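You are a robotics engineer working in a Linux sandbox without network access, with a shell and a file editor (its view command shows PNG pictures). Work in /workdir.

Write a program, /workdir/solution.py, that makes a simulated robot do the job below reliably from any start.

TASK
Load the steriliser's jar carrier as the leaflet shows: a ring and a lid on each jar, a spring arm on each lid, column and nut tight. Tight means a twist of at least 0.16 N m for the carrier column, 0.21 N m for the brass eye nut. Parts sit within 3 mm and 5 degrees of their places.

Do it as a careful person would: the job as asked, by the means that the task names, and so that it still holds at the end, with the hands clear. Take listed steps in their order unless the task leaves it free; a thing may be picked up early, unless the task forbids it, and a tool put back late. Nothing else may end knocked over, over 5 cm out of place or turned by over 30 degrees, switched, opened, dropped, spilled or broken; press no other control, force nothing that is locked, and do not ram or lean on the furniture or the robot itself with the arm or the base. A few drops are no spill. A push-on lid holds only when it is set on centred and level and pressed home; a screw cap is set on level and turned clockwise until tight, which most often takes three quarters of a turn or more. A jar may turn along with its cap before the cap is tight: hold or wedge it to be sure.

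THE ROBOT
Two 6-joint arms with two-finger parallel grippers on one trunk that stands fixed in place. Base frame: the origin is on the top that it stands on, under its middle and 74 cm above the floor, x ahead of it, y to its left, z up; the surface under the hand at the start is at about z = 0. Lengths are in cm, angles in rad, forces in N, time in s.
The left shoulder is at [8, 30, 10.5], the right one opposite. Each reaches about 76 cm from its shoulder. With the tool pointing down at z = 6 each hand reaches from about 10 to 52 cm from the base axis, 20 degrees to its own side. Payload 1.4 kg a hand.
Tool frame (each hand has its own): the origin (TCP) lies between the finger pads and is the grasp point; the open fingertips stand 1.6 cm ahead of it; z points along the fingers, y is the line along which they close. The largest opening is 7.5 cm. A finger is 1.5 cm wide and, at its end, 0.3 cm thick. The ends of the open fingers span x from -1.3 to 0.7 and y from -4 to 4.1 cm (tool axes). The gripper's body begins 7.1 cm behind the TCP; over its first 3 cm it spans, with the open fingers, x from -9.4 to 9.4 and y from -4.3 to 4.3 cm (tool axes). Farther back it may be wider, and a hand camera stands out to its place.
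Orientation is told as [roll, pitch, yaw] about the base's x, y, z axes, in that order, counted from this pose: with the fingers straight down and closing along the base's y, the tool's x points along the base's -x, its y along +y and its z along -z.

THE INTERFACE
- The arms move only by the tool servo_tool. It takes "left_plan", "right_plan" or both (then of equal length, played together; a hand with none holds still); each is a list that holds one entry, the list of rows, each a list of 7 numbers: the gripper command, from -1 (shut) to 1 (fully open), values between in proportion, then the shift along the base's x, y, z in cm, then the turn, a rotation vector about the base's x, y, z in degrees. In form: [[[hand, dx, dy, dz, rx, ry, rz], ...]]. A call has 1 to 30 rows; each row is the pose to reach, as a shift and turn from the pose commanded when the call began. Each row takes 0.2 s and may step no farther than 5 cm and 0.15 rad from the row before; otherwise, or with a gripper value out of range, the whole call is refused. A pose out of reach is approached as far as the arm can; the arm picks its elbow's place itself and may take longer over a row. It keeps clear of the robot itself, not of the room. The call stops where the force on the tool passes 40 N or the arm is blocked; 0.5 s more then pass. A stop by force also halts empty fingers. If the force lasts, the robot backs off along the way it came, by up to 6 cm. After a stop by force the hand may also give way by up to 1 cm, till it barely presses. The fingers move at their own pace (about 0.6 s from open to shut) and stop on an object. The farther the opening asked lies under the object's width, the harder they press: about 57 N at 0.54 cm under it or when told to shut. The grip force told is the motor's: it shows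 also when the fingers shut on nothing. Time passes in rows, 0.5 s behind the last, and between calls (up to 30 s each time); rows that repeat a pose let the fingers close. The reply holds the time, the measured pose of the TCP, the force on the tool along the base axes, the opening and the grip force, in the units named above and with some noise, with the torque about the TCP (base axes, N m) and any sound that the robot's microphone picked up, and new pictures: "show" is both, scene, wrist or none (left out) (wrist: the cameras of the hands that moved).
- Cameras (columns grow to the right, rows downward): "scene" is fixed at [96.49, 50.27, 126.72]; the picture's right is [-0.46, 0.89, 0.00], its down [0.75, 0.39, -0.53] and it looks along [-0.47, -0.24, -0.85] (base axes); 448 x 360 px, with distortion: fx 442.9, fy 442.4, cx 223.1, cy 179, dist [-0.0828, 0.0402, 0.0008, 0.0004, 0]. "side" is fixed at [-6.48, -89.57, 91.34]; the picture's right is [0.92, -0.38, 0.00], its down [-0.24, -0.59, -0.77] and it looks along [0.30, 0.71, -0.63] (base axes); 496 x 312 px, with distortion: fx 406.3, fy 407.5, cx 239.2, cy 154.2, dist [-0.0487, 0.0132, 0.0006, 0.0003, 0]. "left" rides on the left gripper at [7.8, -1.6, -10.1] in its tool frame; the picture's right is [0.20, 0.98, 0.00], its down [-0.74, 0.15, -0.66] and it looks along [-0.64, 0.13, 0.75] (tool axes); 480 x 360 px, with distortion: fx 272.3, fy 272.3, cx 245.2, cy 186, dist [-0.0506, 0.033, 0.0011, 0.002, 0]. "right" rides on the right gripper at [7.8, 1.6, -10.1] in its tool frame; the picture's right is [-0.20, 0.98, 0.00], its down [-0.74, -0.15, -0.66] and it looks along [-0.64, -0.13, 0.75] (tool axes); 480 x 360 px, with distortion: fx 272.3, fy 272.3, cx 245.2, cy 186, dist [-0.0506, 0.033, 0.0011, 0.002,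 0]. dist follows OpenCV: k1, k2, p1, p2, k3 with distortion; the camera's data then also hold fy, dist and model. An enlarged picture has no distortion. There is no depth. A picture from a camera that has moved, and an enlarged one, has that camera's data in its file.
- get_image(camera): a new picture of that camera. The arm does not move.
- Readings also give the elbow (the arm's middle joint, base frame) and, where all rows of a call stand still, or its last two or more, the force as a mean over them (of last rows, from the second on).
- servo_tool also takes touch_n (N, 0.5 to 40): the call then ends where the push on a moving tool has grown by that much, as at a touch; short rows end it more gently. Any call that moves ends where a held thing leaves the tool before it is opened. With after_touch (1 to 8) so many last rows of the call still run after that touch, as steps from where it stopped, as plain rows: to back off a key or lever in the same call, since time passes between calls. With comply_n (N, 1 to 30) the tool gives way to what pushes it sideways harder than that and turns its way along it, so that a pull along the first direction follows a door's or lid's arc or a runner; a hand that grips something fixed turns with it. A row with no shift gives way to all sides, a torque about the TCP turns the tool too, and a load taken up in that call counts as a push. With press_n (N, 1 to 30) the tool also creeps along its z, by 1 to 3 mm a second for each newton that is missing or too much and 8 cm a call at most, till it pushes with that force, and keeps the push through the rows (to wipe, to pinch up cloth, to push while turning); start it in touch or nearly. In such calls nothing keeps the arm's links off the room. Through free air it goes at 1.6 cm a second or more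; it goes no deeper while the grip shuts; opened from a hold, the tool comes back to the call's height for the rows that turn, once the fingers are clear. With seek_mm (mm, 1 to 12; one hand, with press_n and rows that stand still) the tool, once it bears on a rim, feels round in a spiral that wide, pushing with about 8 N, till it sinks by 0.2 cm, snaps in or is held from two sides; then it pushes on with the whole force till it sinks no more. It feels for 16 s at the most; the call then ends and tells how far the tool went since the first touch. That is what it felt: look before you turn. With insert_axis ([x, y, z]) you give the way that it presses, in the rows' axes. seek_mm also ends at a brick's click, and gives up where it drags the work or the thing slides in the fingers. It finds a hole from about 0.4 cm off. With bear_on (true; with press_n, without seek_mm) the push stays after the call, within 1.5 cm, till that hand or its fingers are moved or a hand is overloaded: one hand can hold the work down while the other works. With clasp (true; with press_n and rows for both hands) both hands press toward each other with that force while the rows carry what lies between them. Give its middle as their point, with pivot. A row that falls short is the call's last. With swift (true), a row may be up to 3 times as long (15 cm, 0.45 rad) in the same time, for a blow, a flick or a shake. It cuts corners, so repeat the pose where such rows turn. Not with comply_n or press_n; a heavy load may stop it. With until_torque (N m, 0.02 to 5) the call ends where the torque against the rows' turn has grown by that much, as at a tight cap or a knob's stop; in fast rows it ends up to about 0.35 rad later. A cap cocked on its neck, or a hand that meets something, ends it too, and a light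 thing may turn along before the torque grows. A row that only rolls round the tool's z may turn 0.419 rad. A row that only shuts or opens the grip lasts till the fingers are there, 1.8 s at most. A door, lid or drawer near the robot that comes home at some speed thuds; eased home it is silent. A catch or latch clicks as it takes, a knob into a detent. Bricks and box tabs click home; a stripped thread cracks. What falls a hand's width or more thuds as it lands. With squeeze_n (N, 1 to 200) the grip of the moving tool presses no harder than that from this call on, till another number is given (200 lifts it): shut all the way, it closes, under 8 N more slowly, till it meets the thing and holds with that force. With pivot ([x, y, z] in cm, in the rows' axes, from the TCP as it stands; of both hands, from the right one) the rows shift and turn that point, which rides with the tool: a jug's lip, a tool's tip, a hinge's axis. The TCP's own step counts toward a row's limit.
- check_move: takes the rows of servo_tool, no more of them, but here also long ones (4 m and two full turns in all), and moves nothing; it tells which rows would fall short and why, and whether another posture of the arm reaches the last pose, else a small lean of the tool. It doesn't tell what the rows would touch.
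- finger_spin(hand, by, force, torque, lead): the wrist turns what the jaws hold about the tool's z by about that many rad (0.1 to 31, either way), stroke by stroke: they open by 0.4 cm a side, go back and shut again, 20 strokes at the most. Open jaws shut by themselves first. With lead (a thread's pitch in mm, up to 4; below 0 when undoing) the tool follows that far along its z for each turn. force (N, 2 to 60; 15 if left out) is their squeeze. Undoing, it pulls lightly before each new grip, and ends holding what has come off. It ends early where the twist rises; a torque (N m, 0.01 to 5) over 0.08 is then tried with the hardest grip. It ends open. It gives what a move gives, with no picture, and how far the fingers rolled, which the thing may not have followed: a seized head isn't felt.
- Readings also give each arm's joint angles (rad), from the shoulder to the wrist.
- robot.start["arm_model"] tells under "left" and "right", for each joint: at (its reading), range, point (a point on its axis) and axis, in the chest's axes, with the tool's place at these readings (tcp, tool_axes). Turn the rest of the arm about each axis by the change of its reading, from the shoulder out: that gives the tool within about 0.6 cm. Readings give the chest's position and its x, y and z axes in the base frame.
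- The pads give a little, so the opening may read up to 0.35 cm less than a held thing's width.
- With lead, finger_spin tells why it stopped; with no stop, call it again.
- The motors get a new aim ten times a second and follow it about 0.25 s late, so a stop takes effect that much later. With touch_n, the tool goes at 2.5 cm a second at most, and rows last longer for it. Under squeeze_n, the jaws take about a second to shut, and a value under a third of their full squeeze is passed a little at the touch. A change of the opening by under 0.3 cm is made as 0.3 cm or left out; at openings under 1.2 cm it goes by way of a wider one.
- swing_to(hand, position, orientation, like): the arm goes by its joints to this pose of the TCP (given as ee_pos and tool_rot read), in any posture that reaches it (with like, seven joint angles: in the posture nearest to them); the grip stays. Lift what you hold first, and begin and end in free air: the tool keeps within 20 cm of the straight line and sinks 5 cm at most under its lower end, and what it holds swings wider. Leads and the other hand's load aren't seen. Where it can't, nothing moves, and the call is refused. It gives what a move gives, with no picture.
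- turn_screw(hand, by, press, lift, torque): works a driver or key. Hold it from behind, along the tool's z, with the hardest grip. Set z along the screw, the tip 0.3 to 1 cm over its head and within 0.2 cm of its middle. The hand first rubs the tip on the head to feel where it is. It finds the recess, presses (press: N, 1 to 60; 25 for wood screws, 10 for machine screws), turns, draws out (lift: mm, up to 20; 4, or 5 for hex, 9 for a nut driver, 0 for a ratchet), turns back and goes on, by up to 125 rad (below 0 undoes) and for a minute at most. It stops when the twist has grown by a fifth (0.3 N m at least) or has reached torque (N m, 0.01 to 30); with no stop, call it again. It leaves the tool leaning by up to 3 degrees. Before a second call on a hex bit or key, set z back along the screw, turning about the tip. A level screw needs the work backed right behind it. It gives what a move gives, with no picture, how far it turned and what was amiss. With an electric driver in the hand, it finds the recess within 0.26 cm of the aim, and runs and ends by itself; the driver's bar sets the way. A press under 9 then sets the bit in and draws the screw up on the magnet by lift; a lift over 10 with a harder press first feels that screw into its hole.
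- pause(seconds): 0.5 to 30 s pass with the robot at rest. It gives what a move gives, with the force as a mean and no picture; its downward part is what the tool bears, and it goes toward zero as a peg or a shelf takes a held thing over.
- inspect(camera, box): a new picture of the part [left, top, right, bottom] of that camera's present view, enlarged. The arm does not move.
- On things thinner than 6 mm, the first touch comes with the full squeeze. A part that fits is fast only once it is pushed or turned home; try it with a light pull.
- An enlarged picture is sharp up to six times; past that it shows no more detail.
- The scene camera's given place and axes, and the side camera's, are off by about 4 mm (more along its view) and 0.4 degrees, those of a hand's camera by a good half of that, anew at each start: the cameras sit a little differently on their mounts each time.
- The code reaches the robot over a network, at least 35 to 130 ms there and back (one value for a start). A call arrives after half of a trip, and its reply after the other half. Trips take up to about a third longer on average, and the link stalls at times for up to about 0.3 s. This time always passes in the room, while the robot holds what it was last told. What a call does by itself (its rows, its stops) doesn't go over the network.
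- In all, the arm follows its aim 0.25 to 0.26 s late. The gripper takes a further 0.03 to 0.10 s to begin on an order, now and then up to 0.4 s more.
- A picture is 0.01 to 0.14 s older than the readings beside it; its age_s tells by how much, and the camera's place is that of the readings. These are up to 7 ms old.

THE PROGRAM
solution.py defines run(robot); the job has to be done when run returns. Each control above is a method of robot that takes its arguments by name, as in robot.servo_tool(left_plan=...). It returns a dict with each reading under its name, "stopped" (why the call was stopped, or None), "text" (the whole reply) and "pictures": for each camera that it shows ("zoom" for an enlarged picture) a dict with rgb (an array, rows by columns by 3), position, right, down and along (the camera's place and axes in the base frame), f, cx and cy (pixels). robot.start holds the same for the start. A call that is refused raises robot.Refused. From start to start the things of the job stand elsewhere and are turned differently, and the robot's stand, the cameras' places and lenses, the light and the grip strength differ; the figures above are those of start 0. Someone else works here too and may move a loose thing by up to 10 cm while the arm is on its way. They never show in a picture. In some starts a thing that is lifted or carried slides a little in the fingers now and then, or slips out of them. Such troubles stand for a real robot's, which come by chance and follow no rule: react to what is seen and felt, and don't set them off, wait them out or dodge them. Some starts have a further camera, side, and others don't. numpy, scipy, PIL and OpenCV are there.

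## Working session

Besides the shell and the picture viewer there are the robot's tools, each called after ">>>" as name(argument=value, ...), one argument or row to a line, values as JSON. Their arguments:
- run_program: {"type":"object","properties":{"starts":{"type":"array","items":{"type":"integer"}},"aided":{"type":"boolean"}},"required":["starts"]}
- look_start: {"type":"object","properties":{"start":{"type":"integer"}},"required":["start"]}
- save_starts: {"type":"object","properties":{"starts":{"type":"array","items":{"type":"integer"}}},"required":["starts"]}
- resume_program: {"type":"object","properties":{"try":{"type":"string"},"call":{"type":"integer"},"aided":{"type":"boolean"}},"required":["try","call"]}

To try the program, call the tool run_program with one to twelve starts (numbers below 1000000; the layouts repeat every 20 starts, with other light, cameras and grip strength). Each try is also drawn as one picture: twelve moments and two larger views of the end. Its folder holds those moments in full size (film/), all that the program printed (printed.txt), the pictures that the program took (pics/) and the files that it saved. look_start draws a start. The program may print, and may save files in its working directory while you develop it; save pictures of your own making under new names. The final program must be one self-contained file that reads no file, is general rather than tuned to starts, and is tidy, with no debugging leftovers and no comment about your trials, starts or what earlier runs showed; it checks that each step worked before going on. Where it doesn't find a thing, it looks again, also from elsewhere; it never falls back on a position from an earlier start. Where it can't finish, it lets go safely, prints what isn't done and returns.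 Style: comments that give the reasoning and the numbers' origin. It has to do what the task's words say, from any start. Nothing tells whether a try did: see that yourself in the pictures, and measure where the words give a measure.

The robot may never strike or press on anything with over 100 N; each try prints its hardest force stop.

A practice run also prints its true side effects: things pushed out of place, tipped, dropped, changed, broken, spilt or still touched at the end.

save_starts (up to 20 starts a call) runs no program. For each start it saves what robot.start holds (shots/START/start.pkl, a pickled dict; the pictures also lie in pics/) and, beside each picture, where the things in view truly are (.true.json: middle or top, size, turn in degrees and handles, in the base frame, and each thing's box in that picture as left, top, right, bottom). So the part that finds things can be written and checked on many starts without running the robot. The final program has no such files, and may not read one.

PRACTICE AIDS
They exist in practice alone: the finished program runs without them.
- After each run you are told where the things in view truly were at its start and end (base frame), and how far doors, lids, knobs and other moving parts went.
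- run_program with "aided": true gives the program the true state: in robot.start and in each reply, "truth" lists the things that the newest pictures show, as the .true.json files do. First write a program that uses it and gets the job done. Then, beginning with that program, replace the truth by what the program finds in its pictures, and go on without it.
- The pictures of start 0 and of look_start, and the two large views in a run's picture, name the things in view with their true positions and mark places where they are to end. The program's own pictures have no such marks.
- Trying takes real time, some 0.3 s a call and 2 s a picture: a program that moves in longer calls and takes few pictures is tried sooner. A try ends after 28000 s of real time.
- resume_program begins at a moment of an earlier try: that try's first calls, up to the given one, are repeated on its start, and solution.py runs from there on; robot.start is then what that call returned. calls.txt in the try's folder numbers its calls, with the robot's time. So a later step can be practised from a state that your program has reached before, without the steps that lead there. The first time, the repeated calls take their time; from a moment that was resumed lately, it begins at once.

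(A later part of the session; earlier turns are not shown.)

```bash
cd /workdir; cat src/f_fit.py src/i_find.py
```

```text
# ---------------------------------------------------------------- fitting a part's edges to pictures

def showing(kind, table, pose, view):
    """The samples of a part's shape that show in a view: whether the ground lies beyond them,
    their places, their pixels, the outward normals there, and how long they look (0 to 1)."""
    ray = place(inverse(pose), view.pose[:3, 3]) - table[:, :3]
    first, second = np.sum(table[:, 6:9] * ray, 1) > 0, np.sum(table[:, 9:12] * ray, 1) > 0
    # Where each line of sight enters and leaves the part's solid core, counted from the sample toward the camera.
    radius, *ends = kind.core
    square, mixed = np.sum(ray[:, :2] ** 2, 1), np.sum(ray[:, :2] * table[:, :2], 1)
    half = np.sqrt(np.maximum(mixed ** 2 - square * (np.sum(table[:, :2] ** 2, 1) - radius ** 2), 0))
    low, high = np.sort((ends - table[:, 2:3]) / ray[:, 2:], 1).T
    enters, leaves = np.maximum((-mixed - half) / square, low), np.minimum((half - mixed) / square, high)
    index = np.nonzero(((first != second) | (first & second & (table[:, 12] > 0))) & (leaves <= np.maximum(enters, 0)))[0]
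    table, tinted = moved(table[index], pose), (index < len(kind.outline)) & (leaves <= enters)[index]
    pixels = view.pixels(table[:, :3])
    across = cross(table[:, 3:6], unit(view.pose[:3, 3] - table[:, :3]))
    across *= np.where(np.sum(across * (table[:, 6:9] + table[:, 9:12]), 1) < 0, -1, 1)[:, None]
    normals = unit((across @ view.pose[:3, :3])[:, :2])
    free = view.sees(pixels) if len(index) else []
    return tinted[free, None], table[free, :3], pixels[free], normals[free], norm(across[free])


def contrast(view, pixels, normals, blur, tint, tinted):
    """How well the picture has an edge across these places, from 0 to 1; 0.5 for a step of 12 %.

    The tinted ones must have more of the tint inside; for the others any change of colour counts."""
    if blur not in view.slopes:
        level = cv2.GaussianBlur(np.log(view.rgb.astype(np.float32) + 20), (0, 0), blur)
        view.slopes[blur] = [cv2.Sobel(level, cv2.CV_32F, *way, scale=blur / 3.2) for way in ((1, 0), (0, 1))]
    right, down = (view.sample(slope, pixels) for slope in view.slopes[blur])
    across = right * normals[..., :1] + down * normals[..., 1:]
    along = down * normals[..., :1] - right * normals[..., 1:]
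    # Shadows and gloss change the brightness but hardly the hue, which therefore counts double.
    change = lambda slope: norm(2 * slope - 1.4 * slope.mean(-1, keepdims=True))
    step = np.where(tinted, -across @ tint - 0.7 * np.abs(along @ tint), change(across) - 0.7 * change(along))
    step = np.maximum(step, 0) * view.sees(pixels)
    return step / (step + 0.12)


def fit_edges(kind, pose, views, doubt, reaches=(0.6, 0.4, 0.25, 0.15, 0.1, 0.06)):
    """Pull a part's pose onto the edges in the views; gives the pose and how well they agree (0 to 1).

    doubt tells how far it may be from the first pose: cm along and rad about x, y and z, through
    its middle. For a turn about its own axis the last of these holds, however it lies."""
    middle, anchor = frame(Z * kind.height / 2), pose
    axes = np.kron(np.eye(2), pose[:3, :3])
    firmness = axes.T / np.square(doubt) @ axes
    firmness[5, :] = firmness[:, 5] = np.eye(6)[5] / doubt[5] ** 2
    for reach in reaches:
        rows, misses, weights, score = [], [], [], np.zeros(2)
        centred = pose @ middle
        # Details lie close to each other and would be mistaken from afar.
        table = kind.outline if reach > 0.2 and len(kind.outline) else np.r_[kind.outline, kind.details]
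        for view in views:
            tinted, points, pixels, normals, lengths = showing(kind, table, pose, view)
            if len(points) < 8:
                continue
            scale = view.focal[0] / norm(centred[:3, 3] - view.pose[:3, 3])  # pixels per cm
            span = max(reach * scale, 2.5)
            offsets = np.linspace(-span, span, 21)
            places = pixels[:, None] + offsets[:, None] * normals[:, None]
            strength = contrast(view, places, normals[:, None], 1.2 if span < 12 else 2.0, kind.tint, tinted)
            peak = np.zeros_like(strength, bool)
            peak[:, 1:-1] = (strength[:, 1:-1] >= strength[:, :-2]) & (strength[:, 1:-1] > strength[:, 2:])
            rated = strength * peak * np.exp(-(offsets / span) ** 2)
            at = np.clip(rated.argmax(1), 1, 19)
            before, top, after = (strength[np.arange(len(at)), at + i] for i in (-1, 0, 1))
            found = offsets[at] + np.clip((after - before) / np.maximum(4 * top - 2 * before - 2 * after, 1e-6),
                                          -0.5, 0.5) * span / 10
            base = view.pixels(points)
            steps = [centred @ nudged(np.eye(4), step) @ inverse(centred) for step in 1e-4 * np.eye(6)]
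            rows.append(np.stack([np.sum((view.pixels(place(step, points)) - base) * normals, 1)
                                  for step in steps], 1) / 1e-4 / scale)
            misses.append(found / scale)
            weights.append(lengths * (top * (rated.max(1) > 0)) ** 2)
            score += [lengths @ strength[:, 10], lengths.sum()]
        if not rows:
            return pose, 0.0
        rows, misses, weights = np.concatenate(rows), np.concatenate(misses), np.concatenate(weights)
        back = inverse(centred) @ anchor @ middle
        back = np.r_[back[:3, 3], rotvec(back)]
        step, noise = np.zeros(6), 0.02 + 0.4 * reach
        for tolerance in (reach, 0.6 * reach, 0.35 * reach, 0.25 * reach):
            trust = weights / (1 + ((misses - rows @ step) / tolerance) ** 2) ** 2 / noise ** 2
            step = np.linalg.solve((rows.T * trust) @ rows + firmness, (rows.T * trust) @ misses + firmness @ back)
        pose = nudged(centred, step) @ inverse(middle)
        # Nothing lies deeper in the table than the calibration's error at arm's length.
        pose = shifted(pose, Z * max(-0.3 - kind(pose).bottom, 0))
    return pose, score[0] / score[1]


def agreement(kind, pose, view, blur=1.2):
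    """How well a part's edges, at this pose as it is, agree with a view (0 to 1)."""
    tinted, _, pixels, normals, lengths = showing(kind, np.r_[kind.outline, kind.details], pose, view)
    if len(pixels) < 8:
        return 0.0
    return np.average(contrast(view, pixels[:, None], normals[:, None], blur, kind.tint, tinted)[:, 0], weights=lengths)


def follow_plate(view, guess, reach, load=()):
    """The plate's pose from a calibrated view of what lies within this reach of a guess, however much is on it.

    The holes give it but for whole steps of their grid; its rim settles these, where the load doesn't hide it."""
    guess = along(guess, Z, flat(guess[:3, 3]))
    pixels = find_holes(view, guess[:3, 3], Plate.radius + reach)
    if len(pixels) < 10:
        return None
    for part in load:
        view.hide(place(part.pose, part.hull))
    spots = place(inverse(guess), view.at_height(pixels, PLATE_TOP))[:, :2] @ [1, 1j] / PITCH
    angles = np.arange(-45, 45, 0.25) * DEG
    cells = np.exp(-1j * angles)[:, None] * spots
    cells = np.stack([cells.real, cells.imag], -1)
    phases = np.exp(2j * np.pi * cells).sum(1)
    best = np.argmax(np.abs(phases).sum(1) - 3 * np.abs(angles))
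    shift = np.angle(phases[best]) / (2 * np.pi)
    cells = cells[best] - shift
    on_grid = norm(cells - cells.round()) < 0.2
    if on_grid.sum() < 10:
        return None
    pixels, cells, found = pixels[on_grid], cells[on_grid].round(), []
    for middle in itertools.product(range(-10, 11), repeat=2):
        inside = np.abs(norm(cells - middle) * PITCH - 5.5) < 3.5
        if inside.sum() >= max(10, 0.75 * len(cells)):
            pose = guess @ frame(rotation=rot(Z * angles[best])) @ frame([*(shift + middle) * PITCH, 0])
            # Most likely it has stayed where it was.
            found.append((agreement(Plate, pose, view, 2.0) - 0.05 * any(middle), pose, middle, inside))
    if not found:
        return None
    _, pose, middle, inside = max(found, key=lambda each: each[0])
    holes = np.c_[(cells - middle) * PITCH, np.full(len(cells), PLATE_TOP)]
    camera, misfit = fit_camera(view, holes[inside], pixels[inside], inverse(pose) @ view.pose, (0.3, 0.005))
    pose = view.pose @ inverse(camera)
    return pose if misfit < 3 and agreement(Plate, pose, view) > Plate.sure else None


# ---------------------------------------------------------------- finding things

KINDS = (Ring, Lid, Nut, Jar, Spring, Column)


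def hues(rgb):
    level = np.log(rgb.astype(np.float32) + 6)
    return np.stack([level[..., 0] - level[..., 1], level[..., 1] - level[..., 2], level.mean(-1)], -1)


def share(views, test, height, unless=None):
    """For each cell of the table, at a height, the share of the views that show a colour there, and their weight."""
    points, total, weight = Ground.points + height * Z, 0, 0
    for view in views:
        colours = np.moveaxis(hues(cv2.GaussianBlur(view.rgb, (0, 0), 0.7)) - view.grey, -1, 0)
        pixels, sight = view.pixels(points), view.pose[:3, 3] - points
        counts = view.sees(pixels) * (sight @ view.pose[:3, 2] < 0) * (30 / norm(sight)) ** 2
        if unless is not None:
            counts = counts * (1 - view.sample(unless(*colours).astype(np.float32), pixels))
        total, weight = total + counts * view.sample(test(*colours).astype(np.float32), pixels), weight + counts
    return total / (weight + 0.05), weight


def disc(radius):
    return cv2.getStructuringElement(cv2.MORPH_ELLIPSE, (2 * round(radius / Ground.step) + 1,) * 2)


def map_ground(views, plate, feet):
    """The mats are the large blue patches; tall is what is large and neither table nor mat in nearly all views."""
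    points = Ground.points
    on_plate = norm(flat(points - plate.middle)) < Plate.radius + 1
    blue = lambda red, yellow, light: (red < -0.1) & (yellow < -0.06)
    wood = lambda red, yellow, light: (red > 0.15) & (yellow > 0.2)
    patches = ((share(views, blue, MAT_TOP, Jar.coloured)[0] > 0.45) & ~on_plate).astype(np.uint8)
    patches = cv2.morphologyEx(cv2.morphologyEx(patches, cv2.MORPH_OPEN, disc(1)), cv2.MORPH_CLOSE, disc(1.5))
    mats = np.zeros_like(patches)
    for outline in cv2.findContours(patches, cv2.RETR_EXTERNAL, cv2.CHAIN_APPROX_NONE)[0]:
        if cv2.contourArea(outline) * Ground.step ** 2 > 150:
            cv2.fillConvexPoly(mats, (16 * cv2.boxPoints(cv2.minAreaRect(outline))).round().astype(np.int32), 1, shift=4)
    table, weight = share(views, wood, 0, Jar.coloured)
    by_robot = (points[..., 0] < 11) & (np.min([np.abs(points[..., 1] - y) for y in (0, *feet[:, 1])], 0) < 13)
    clear = ((table > 0.5) | (mats > 0) | on_plate) & ~by_robot
    other = ((table < 0.2) & (weight > 0.2) & ~clear & (points[..., 0] > 11)).astype(np.uint8)
    tall = cv2.morphologyEx(cv2.morphologyEx(other, cv2.MORPH_CLOSE, disc(1.5)), cv2.MORPH_OPEN, disc(4)) > 0
    # Small things on the table are parts, which are kept track of by themselves.
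    clear = cv2.morphologyEx(clear.astype(np.uint8), cv2.MORPH_CLOSE, disc(4)) > 0
    return Ground(mats > 0, tall, clear & ~tall)


def candidates(kind, views, heights, allowed):
    """Places where the views show a patch of a part's colour and shape, the best first."""
    side = np.arange(-10, 10.1, Ground.step)
    offsets = np.stack(np.broadcast_arrays(side[:, None], side, 0), -1)
    shapes = {}
    for spin in spins(24)[:12]:
        inside = kind.covers(*np.moveaxis(place(spin, offsets)[..., :2], -1, 0)).astype(np.uint8)
        around = cv2.dilate(inside, disc(2)) - cv2.dilate(inside, disc(1))
        shapes[inside.tobytes()] = inside / inside.sum() - 0.7 * around / around.sum()
    fits = []
    for height in heights:
        colour = share(views, kind.coloured, height)[0]
        # Seen at a slant, a tall part leaves a streak; the blur puts the peak in its middle.
        fit = np.max([cv2.filter2D(colour, -1, shape) for shape in shapes.values()], 0)
        fits.append(cv2.GaussianBlur(fit, (0, 0), 3 if kind is Jar else 0.5) * allowed)
    best, found = np.max(fits, 0), []
    while best.max() > 0.15 and len(found) < kind.count + 7:
        cell = np.unravel_index(best.argmax(), best.shape)
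        found.append((best[cell], Ground.points[cell] + Z * heights[np.argmax([fit[cell] for fit in fits])]))
        best[norm(Ground.points - Ground.points[cell]) < 3.5] = 0
    return found


def best_fit(kind, poses, views, doubt):
    """Fit a part from each of these poses, roughly; then the likeliest three in earnest."""
    if len(poses) > 3:
        rough = [fit_edges(kind, pose, views, doubt, (0.9, 0.6, 0.35, 0.2)) for pose in poses]
        poses = [pose for pose, _ in sorted(rough, key=lambda fit: -fit[1])[:3]]
    return max((fit_edges(kind, pose, views, doubt) for pose in poses), key=lambda fit: fit[1])


def identify(guess, views):
    """The pose of a part whose main body is about where a guess has it, and how well it agrees with the views."""
    kind, point = type(guess), guess.bulk

    def worth(view):
        shown = view.sees(view.pixels(point + circle(kind.radius + 0.5, 0, 12))).mean()
        return (shown ** 3 * view.focal[0] / norm(view.pose[:3, 3] - point)
                * ((point - view.pose[:3, 3]) @ view.pose[:3, 2] > 0))

    # However it is turned, it rests on the same ground.
    parts = [kind(frame(rotation=rotation)) for rotation in kind.attitudes()]
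    groups = [[shifted(part.pose, flat(point - part.bulk) + Z * (guess.bottom - part.bottom))
               for part in parts if part.lies == lies] for lies in (False, True)]
    views, doubt = sorted(views, key=worth)[-3:], [0.7] * 3 + [kind.slope] * 2 + [0.15]
    fits = [best_fit(kind, group, views, doubt) for group in groups if group]
    # A jar's filling looks much the same standing or lying, and a jar lies only after a mishap.
    pose, score = max(fits, key=lambda fit: fit[1] * (0.7 if kind is Jar and kind(fit[0]).lies else 1))
    # The column's long edges also fit when it is taken to lie some way along itself.
    return (best_fit(kind, [pose @ frame(Z * slide) for slide in (0, -1.2, 1.2, -2.4, 2.4)], views, doubt)
            if kind is Column else (pose, score))


def detect(kind, views, room, heights, hints):
    """The parts of a kind that the views may show and the room doesn't know of yet, the likeliest first."""
    ground = room.ground
    # The leaflet has pictures of the parts and a grey border, and the robot's own foot plates are grey.
    allowed = np.where(ground.to_tall > 0, 1, 0.6) * (ground.to_tall > -1.5) * (ground.to_clear < 1)
    patches = candidates(kind, views, heights, allowed)
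    if kind is Column:
        rise = Column.body - Column.radius
        patches += [(strength, point - rise * Z) for strength, point in candidates(ColumnTop, views, heights + rise, allowed)]
    found, usual = [], kind(frame(rotation=kind.attitudes()[0]))
    guesses = [(strength, kind(shifted(usual.pose, point - usual.bulk))) for strength, point in patches]
    for strength, guess in guesses + [(0.5, hint) for hint in hints]:
        if all(part.distance(guess.bulk) > 0.3 or not isinstance(part, kind) for part in room.parts):
            pose, score = identify(guess, views)
            if score > 0.6 * kind.sure:
                found.append((score + strength / 2, kind(pose)))
    parts = []
    for _, part in sorted(found, key=lambda each: -each[0]):
        if not room.knows(part, parts):
            parts.append(part)
    return parts
```

```bash
cd /workdir; cat src/j_scout.py src/g_room.py
```

```text
# ---------------------------------------------------------------- looking

class Scout:
    """Finds out, with the hands' cameras, where the hands and the parts truly are."""

    def __init__(self, robot):
        self.arms = self.left, self.right = Arm(robot, "left"), Arm(robot, "right")
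        self.room = Room(self.arms)
        self.plate, self.loaded = None, []
        self.random = np.random.default_rng(0)  # makes a second look or attempt differ from the first
        self.parked = set()
        self.phantoms = []  # parts that were made out from afar but did not show from near by

    def gets_to(self, arm, *poses):
        """Go to the first of these poses that there is a way to, if any."""
        self.parked.discard(arm)
        return any(q is not None and self.room.travel(arm, q) for q in map(arm.posture, poses))

    def go(self, arm, *poses):
        if not self.gets_to(arm, *poses):
            raise Failed(f"the {arm.side} arm finds no way to {poses[0][:3, 3].round()}")

    def park(self, arm):
        if arm not in self.parked:
            self.go(arm, arm.leaning(arm.foot + 24 * heading(np.sign(arm.foot[1]) * 65 * DEG) + 20 * Z, 15 * DEG))
            self.parked.add(arm)

    def make_way(self, arm):
        """Get the other arm out of this one's way."""
        self.park(self.left if arm is self.right else self.right)
        self.parked.discard(arm)

    # -- calibration

    def spot_plate(self):
        """Look round with the left hand till the plate is found; gives its rough middle."""
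        arm = self.left
        for (reach, height), direction in itertools.product(((20, 17), (32, 15)), (-20, 15, -50, 45)):
            outward = heading(direction * DEG)
            self.go(arm, arm.leaning(arm.foot + reach * outward + height * Z, 8 * DEG))
            found = find_plate(arm.look(), arm.tip + 10 * outward, 26)
            if found is not None:
                return flat(found[:3, 3])
        raise Failed("the carrier base was not found")

    def calibration_postures(self, arm, middle, count):
        """Postures that show the plate and differ as much as they can, in an order that makes short ways."""
        found, outward = [], rot(Z * bearing(middle - arm.foot))
        for _ in range(1500):
            lean, side, roll, distance = self.random.uniform([-15, -35, -112, 24], [35, 35, 112, 42])
            tool = outward @ rot(-Y * lean * DEG) @ rot(X * side * DEG) @ rot(Z * roll * DEG) @ DOWN
            sight = tool @ arm.eye[:3, :3] @ unit(np.array([0, -0.25, 1]))  # above the fingertips
            pose = frame(middle - distance * sight - tool @ arm.eye[:3, 3], tool)
            # The leaflet stands beyond the plate; near the foot the hand would meet its own arm.
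            reach = norm(flat(place(pose, HAND[:, :3]) - arm.foot))
            if (sight[2] < -0.6 and 13 < reach.min() and reach.max() < max(42, norm(middle - arm.foot) - 8)
                    and self.room.clearance(arm, [pose], hand_balls(OPENING))[0] > 2):
                q = arm.posture(pose)
                found += [] if q is None else [q]
            if len(found) > 6 * count:
                break
        chosen = found[:1]
        while len(chosen) < min(count, len(found)):
            chosen.append(max(found, key=lambda q: norm(np.array(chosen) - q).min()))
        return sorted(chosen, key=lambda q: q[5])

    def calibrate_arm(self, arm, middle, count, plate=None):
        """Learn an arm's errors, and its camera's white, from the plate. Gives the plate's pose,
        or None if the views don't agree within 1 mm, as when the plate was moved meanwhile."""
        views, greys = [], []
        for q in self.calibration_postures(arm, middle, count):
            if self.room.travel(arm, q):
                view = arm.look(middle + circle(Plate.radius + 1, PLATE_TOP))
                view.plate = find_plate(view, middle, 15)
                if view.plate is not None:
                    pixels = view.pixels(place(view.plate, np.r_[circle(3, PLATE_TOP), circle(8, PLATE_TOP)]))
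                    greys.append(hues(view.sample(view.rgb, pixels))[view.sees(pixels)])
                    views.append(view)
        if len(views) <= count / 2:
            return None
        plate, misfit = calibrate(arm, views, plate)
        arm.grey = np.median(np.concatenate(greys), 0)
        return plate if misfit < 0.1 else None

    def calibrate_arms(self):
        for _ in range(4):
            pose = self.calibrate_arm(self.left, self.spot_plate(), 12)
            self.park(self.left)
            if pose is None:
                continue
            self.make_way(self.right)
            agreed = self.calibrate_arm(self.right, pose[:3, 3], 8, pose) is not None
            self.make_way(self.left)
            # The plate ties the two arms together only if it has stayed where it was.
            if agreed and norm(self.spot_plate() - flat(pose[:3, 3])) < 1:
                self.plate = Plate(pose)
                self.room.parts.append(self.plate)
                return
        raise Failed("the arms could not be calibrated on the carrier base")

    # -- looking round

    def lookouts(self, arm):
        """Tool poses to look from: above everything on the table, and too near the foot to meet the leaflet."""
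        side = np.sign(arm.foot[1])
        tools = np.array([arm.leaning(arm.foot + reach * heading(side * direction * DEG) + Z * height, lean * DEG, roll * DEG)
                          for direction, reach, (height, lean), roll in itertools.product(
                              range(-75, 121, 15), (17, 24, 31, 38), ((15, 0), (19, 15), (23, 30)), (0, 55, -55, 105, -105))])
        tools = tools[arm.leeway(tools) > 0.05]
        tools = tools[norm(flat(place_all(tools, HAND[:, :3]) - arm.foot)).max(1) < 42]
        return tools[self.room.clearance(arm, tools, arm.balls, arm.held) > 2]

    def scan(self, arm, points, most):
        """Views that show each of these points about three times, picked greedily."""
        self.make_way(arm)
        if not arm.held:
            arm.open_to(OPENING)
        tools, chosen, seen = self.lookouts(arm), [], np.zeros(len(points))
        # Beyond 7 pixels a cm a view shows no more of the parts' shapes.
        worth = np.array([np.minimum(arm.sharpness(tool, points) / 7, 1) * self.random.uniform(0.85, 1) for tool in tools])
        while len(chosen) < min(most, len(tools)):
            gains = np.sum(np.exp(-seen / 1.5) - np.exp(-(seen + worth) / 1.5), 1)
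            if gains.max() < 0.01 * len(points):
                break
            chosen.append(arm.posture(tools[gains.argmax()]))
            seen += worth[gains.argmax()]
            worth[gains.argmax()] = 0
        chosen = [q for q in chosen if q is not None]
        while chosen:
            q = chosen.pop(int(np.argmin([norm(q - arm.q) for q in chosen])))
            if self.room.travel(arm, q):
                yield arm.look()

    def nearest_arm(self, point):
        return min(self.arms, key=lambda arm: norm(point - arm.foot))

    def look_down(self, arm, part):
        """Go to a lookout, near by if it can be, that shows a part well."""
        self.make_way(arm)
        tools = self.lookouts(arm)
        rim = part.bulk + circle(part.radius + 1, 0, 8)
        worth = (np.array([arm.sharpness(tool, rim).min() for tool in tools]) * self.random.uniform(0.9, 1, len(tools))
                 - 0.5 * norm(arm.postures(tools) - arm.q))
        self.go(arm, *tools[np.argsort(-worth)[:3]])

    def confirm(self, part, views):
        """Take an enlarged picture of a part that was made out from afar, and settle how it lies."""
        arm = self.nearest_arm(part.middle)
        self.look_down(arm, part)
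        view = arm.look(part.surround)
        pose, _ = identify(part, views + [view])
        part.pose, score = fit_edges(type(part), pose, [view], [0.3] * 3 + [0.05] * 3)
        return score > 0.9 * part.sure

    def missing(self, kind):
        return kind.count - sum(isinstance(part, kind) for part in self.room.parts)

    def make_out(self, views, kinds, lifts=(0,), hints=()):
        """Enter the missing parts that the views show into the room: the likeliest from left to right, then the rest."""
        found = [(max(rank + 1 - self.missing(kind), 0), -part.middle[1], part) for kind in kinds if self.missing(kind)
                 for rank, part in enumerate(detect(kind, views, self.room, kind.level + np.array(lifts), hints))]
        for *_, part in sorted(found, key=lambda each: each[:2]):
            kind = type(part)
            # Once, a part may have been moved meanwhile; twice at one place, something only looks like it.
            if (self.missing(kind) and self.confirm(part, views) and not self.room.knows(part)
                    and sum(isinstance(other, kind) and norm(other.bulk - part.bulk) < 5 for other in self.phantoms) < 2):
                self.room.parts.append(part)

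    def survey(self):
        """Look over the whole table, from new places each time, until every part is found."""
        views = []
        for _ in range(3):
            self.room.unknown = max(self.room.unknown, TALLEST)
            for arm, (low, high) in ((self.left, (12, 80)), (self.right, (-42, 20))):
                points = np.array(list(itertools.product(range(0, 67, 3), range(low, high, 3), [2.0])))
                views += self.scan(arm, points[np.abs(norm(flat(points - arm.foot)) - 37.5) < 26.5], 10)
            if not self.loaded:
                self.room.ground = map_ground(views, self.plate, np.array([arm.foot for arm in self.arms]))
            self.make_out(views, KINDS)
            if not any(map(self.missing, KINDS)):
                break
        self.room.unknown = 0.0

    def search(self, part):
        """Find a part again that was moved or has slipped: first round its last place, then everywhere."""
        arm = self.left if self.left.held else self.nearest_arm(part.middle)
        around = flat(part.middle) + 2 * Z + np.concatenate([circle(radius, 0, 4 * radius) for radius in (2, 6, 10, 14)])
        if part is self.plate:
            self.room.unknown = max([TALLEST] + [place(each.pose, each.hull)[:, 2].max() for each in self.loaded])
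            for view in itertools.chain(*(self.scan(self.left, around, 4) for _ in range(2))):
                if self.move_plate(follow_plate(view, part.pose, 12)):
                    self.room.unknown = 0.0
                    return
            raise Failed("the carrier base was not found again")
        self.room.parts.remove(part)
        self.phantoms += [] if part.proven else [part]
        self.room.unknown = TALLEST
        # It may have come down on the jars, if any are in the carrier; on the bare plate its colour hides the column.
        on_plate = norm(flat(part.middle - self.plate.middle)) < 14
        lifts = (0, Jar.shoulder) if on_plate and self.loaded else (0,)
        offsets = np.r_[[0 * X], circle(2.5, 0, 6), circle(5, 0, 12)][:None if on_plate and isinstance(part, Column) else 1]
        hints = [part] + [type(part)(shifted(part.pose, offset + Z * (MAT_TOP - part.bottom))) for offset in offsets]
        self.make_out(list(self.scan(arm, around, 5)), [type(part)], lifts, hints)
        if self.missing(type(part)):
            self.survey()
        self.room.unknown = 0.0

    # -- close looks

    def observe(self, arm, part, shift=0.5, tilt=0.1):
        """Fit a part, expected within this shift (cm) and tilt, to an enlarged picture; tells whether it shows."""
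        kind, views, held = type(part), [arm.look(part.surround)], part is arm.held
        # A lying part is often seen end-on, which tells less of its height and slope than is known already.
        freedom = np.array([1, 1, 0.35, 0.2, 0.2, 1] if part.lies and not held else [1] * 6)
        pose, score = fit_edges(kind, part.pose, views, np.repeat([shift, tilt], 3) * freedom)
        # It may lie farther off than one fit reaches, and slides by up to 2 cm in the fingers.
        # Such a fit has to be clearly the better one.
        steps = np.r_[np.diag([1, 1, 1, 0.25, 0.25, 0.3]) * freedom, [np.r_[0, 0, 0, 0.5 * part.axis]]]
        starts = [shifted(turned(part.pose, rot(step[3:]), part.middle), step[:3]) for step in np.r_[steps, -steps]]
        starts += [shifted(part.pose, -2 * Z)] * held
        other, rival = best_fit(kind, starts, views, np.repeat([0.7, 0.15], 3) * freedom)
        if rival > max(1.2 * score, part.sure):
            pose, score = other, rival
        if score > 0.7 * part.sure:
            part.pose, part.proven = pose, True
        return score > 0.7 * part.sure

    def examine(self, arm, part):
        if not self.observe(arm, part):
            raise Lost(part)

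    def observe_held(self, arm):
        """See how the part sits in the fingers now, since it may have slid; tells whether it shows."""
        arm.held.pose = arm.pose @ arm.hold
        shows = self.observe(arm, arm.held, 0.2, 0.07)
        arm.hold = inverse(arm.pose) @ arm.held.pose
        return shows

    def observe_plate(self, arm):
        """Follow the plate's pose; tells whether enough of it shows."""
        view = arm.look(self.plate.pose[:3, 3] + circle(Plate.radius + 0.5, PLATE_TOP))
        load = [part for part in self.loaded if isinstance(part, (Jar, Lid))]
        return self.move_plate(follow_plate(view, self.plate.pose, 1.5, load))

    def observe_seat(self, arm, seat):
        """Find a seat by the plate and by the part under it, which has a millimetre of play.

        Where the jars hide the plate, that part alone has to do."""
        play, part = 0.1 if self.observe_plate(arm) else 0.5, seat.under
        seat.shift = np.zeros(3)
        if part is not None:
            pose, score = fit_edges(type(part), part.pose, [arm.look(part.surround)], [play / 2] * 3 + [0.003] * 3,
                                    (0.1 + play, 0.2, 0.15, 0.1, 0.06))
            if score > min(part.sure, 0.3):  # the held part covers half of it
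                shift = place(pose, part.height * Z) - place(part.pose, part.height * Z)
                seat.shift = unit(shift) * min(norm(shift), play)
                return
        if play > 0.1:
            raise Lost(self.plate)

    def move_plate(self, pose):
        """Take over a new pose of the plate, if there is one, for all that is on it too."""
        if pose is not None:
            change = pose @ inverse(self.plate.pose)
            for part in (self.plate, *self.loaded):
                part.pose = change @ part.pose
        return pose is not None


# ---------------------------------------------------------------- getting about

MAT_TOP = 0.8
TALLEST = 8.5  # a jar that stands askew on a mat


class Ground:
    """The table from above, in cells of 0.5 cm: the mats, tall things (leaflet, cloth), and clear ground."""
    step = 0.5
    points = np.stack(np.broadcast_arrays(np.arange(-10, 72, step)[:, None], np.arange(-50, 88, step), 0.0), -1)

    def __init__(self, mats, tall, clear):
        self.to_mat, self.to_tall, self.to_clear = map(self.distances, (mats, tall, clear))

    def distances(self, region):
        """For each cell the distance to a region, counted below zero inside it."""
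        outside = lambda mask: np.minimum(cv2.distanceTransform(mask.astype(np.uint8), cv2.DIST_L2, 5), 200)
        return self.step * (outside(~region) - outside(region))

    def at(self, field, points):
        cells = ((points[..., :2] - self.points[0, 0, :2]) / self.step).round().astype(int)
        cells = np.clip(cells, 0, np.array(field.shape) - 1)
        return field[cells[..., 0], cells[..., 1]]

    def height(self, points):
        return MAT_TOP * (self.at(self.to_mat, points) < 0)

    def distance(self, points):
        beside, above = self.at(self.to_mat, points), points[..., 2] - MAT_TOP
        to_mat = np.hypot(np.maximum(beside, 0), np.maximum(above, 0)) + np.minimum(np.maximum(beside, above), 0)
        return np.minimum(points[..., 2], to_mat)


class Room:
    """What is known to stand on the table, and ways for the arms that keep clear of it."""

    def __init__(self, arms):
        self.arms, self.parts = arms, []
        self.ground = None
        self.unknown = TALLEST  # while a part is missing from the map, anything this high may stand anywhere
        self.daring = 0.0  # how much closer to its own foot than usual a hand may be planned

    def knows(self, part, others=()):
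        """Whether a part that was made out in pictures is one that is on the map already."""
        return any(isinstance(other, type(part)) and norm(part.bulk - other.bulk) < 2.5 + 2 * isinstance(part, Jar)
                   for other in (*self.parts, *others))

    def clearance(self, arm, poses, balls, skip=None, arms=True):
        """For each pose of an arm's tool, the least gap between these balls and anything else."""
        points = place_all(poses, balls[:, :3])
        # The robot's own guard stops a hand about 6 cm from the pole's axis, 6.7 from its foot's, 12 from the other's,
        # and 5.3 from the middle line of a foot plate, as check_move tells.
        gaps = [norm(points[..., :2]) - 6, points[..., 2] - self.unknown]
        if self.ground is not None:
            # Tall things are mapped with all that they hide, so they are shunned but forbid nothing.
            to_tall = self.ground.at(self.ground.to_tall, points) - balls[:, 3]
            gaps += [self.ground.distance(points), np.maximum(to_tall, 0.9 + 0.06 * np.maximum(to_tall, -9)) + balls[:, 3]]
        low, high = points.min((0, 1)), points.max((0, 1))
        gaps += [part.distance(points) for part in self.parts
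                 if part is not skip and norm(part.middle - np.clip(part.middle, low, high)) < part.radius + 10]
        for other in self.arms:
            local = points - other.foot
            gaps += [norm(local - Z * np.clip(local[..., 2:], 0, 11)) - (6.7 - self.daring if other is arm else 12),
                     norm(local - Y * np.clip(local[..., 1:2], -8, 8) - 2 * Z) - 5.3 + self.daring]
            if arms and other is not arm:
                pose, joints, _ = other.true_chain(other.q)
                line = np.r_[joints[1:], [pose[:3, 3]]]
                gaps.append(cKDTree(np.linspace(line[:-1], line[1:], 5).reshape(-1, 3)).query(points)[0] - 12)
        return (np.min(gaps, 0) - balls[:, 3]).min(1)

    def awkwardness(self, arm, tools, part, width, rise=2.5, slack=0.0):
        """What speaks against taking or leaving a part at each of these tool poses; infinite if it can't be done.

        The slack (cm) eases the limits at a high cost, so that a plan is not given up for the scatter of one more look."""
        leeway = np.min([arm.leeway(drawn_back(tools, *way)) for way in ((0, 0), (3, 0.5), (0, rise))], 0)
        costs, reached = np.full(len(tools), np.inf), leeway > 0.06 - min(slack / 10, 0.025)
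        if reached.any():
            balls, tools = hand_balls(width), tools[reached]
            tips = balls[:, 2] > -1  # these are meant to come close to the ground
            hand = np.minimum(*(self.clearance(arm, drawn_back(tools, back), balls[~tips], part, False) for back in (0, 3)))
            fingers = self.clearance(arm, tools, balls[tips], part, False)
            cost = (np.maximum(2 - hand, 0) ** 2 + 2 * np.maximum(0.8 - fingers, 0) ** 2
                    + 4 * np.maximum(0.35 - leeway[reached], 0))
            lack = np.max([0.3 - hand, -0.25 - fingers, 0 * hand], 0)
            costs[reached] = np.where(lack <= slack, cost + 10 * lack, np.inf)
        return costs

    @staticmethod
    def escapes(arm, q):
        """Postures that lead away from one: back along the fingers, and up, leaning outward as far as it takes."""
        pose = arm.true_chain(q)[0]
        outward = flat(pose[:3, 3] - arm.foot)
        leans = [rot(cross(unit(outward), Z) * lean * DEG) @ pose[:3, :3] for lean in (0, 8, 16, 25, 35, -10, -20)]
        choices = [[drawn_back(pose, back)] for back in (3, 7)]
        for height, reach in itertools.product((0, 10, 14, 18, 22), {norm(outward), np.clip(norm(outward), 24, 33)}):
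            position = arm.foot + reach * unit(outward) + Z * max(height, pose[2, 3] + 2.5)
            if height == 0 or height > pose[2, 3] + 4:
                choices.append([frame(position, lean) for lean in leans])
        found = []
        for poses in map(np.array, choices):
            found += [arm.solve(goal, q) for goal in poses[arm.leeway(poses) > 0.04][:1]]
        return [q for q in found if q is not None]

    def route(self, arm, goal):
        """Joint angles along a short way to a posture, with 2 cm to everything if that can be; None if there is none."""
        nodes = np.array([arm.q, goal, *self.escapes(arm, arm.q), *self.escapes(arm, goal)])
        ends = np.array([arm.true_chain(q)[0] for q in nodes[:2]])
        end_gaps = self.clearance(arm, ends, arm.balls, arm.held)
        # About how far (cm) the hand moves; the last term keeps the number of corners down.
        costs = norm((nodes[:, None] - nodes) * [36, 30, 24, 15, 12, 12]) + 1
        checked = {}
        while True:
            lengths, toward = dijkstra(costs, indices=1, return_predecessors=True)
            if np.isinf(lengths[0]):
                return None
            legs = [(0, toward[0])]
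            while legs[-1][1] != 1:
                legs.append((legs[-1][1], toward[legs[-1][1]]))
            if all(leg in checked for leg in legs):
                return [q for leg in legs for q in checked[leg]]
            for a, b in set(legs) - set(checked):
                path = np.linspace(nodes[a], nodes[b], int(costs[a, b] / 2.5) + 2)
                poses = np.array([arm.true_chain(q)[0] for q in path])
                gaps = self.clearance(arm, poses, arm.balls, arm.held)
                # Next to either end the way needs no more room than that end has.
                near = np.min(end_gaps + 0.3 * norm(poses[:, None, :3, 3] - ends[:, :3, 3]), 1)
                checked[a, b], checked[b, a] = path[1:], path[-2::-1]
                costs[a, b] = costs[b, a] = (np.inf if np.any(gaps < np.minimum(0.3, near - 0.4)) else
                                             costs[a, b] + 25 * np.maximum(np.minimum(2, near) - gaps, 0).sum())

    def travel(self, arm, goal):
        """Go to these joint angles; tells whether there was a way."""
        for _ in range(3):
            path = self.route(arm, goal)
            if path is None:
                return False
            arm.follow(path)
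            if np.abs(arm.q - goal).max() < 0.12:
                return True
        return False
```

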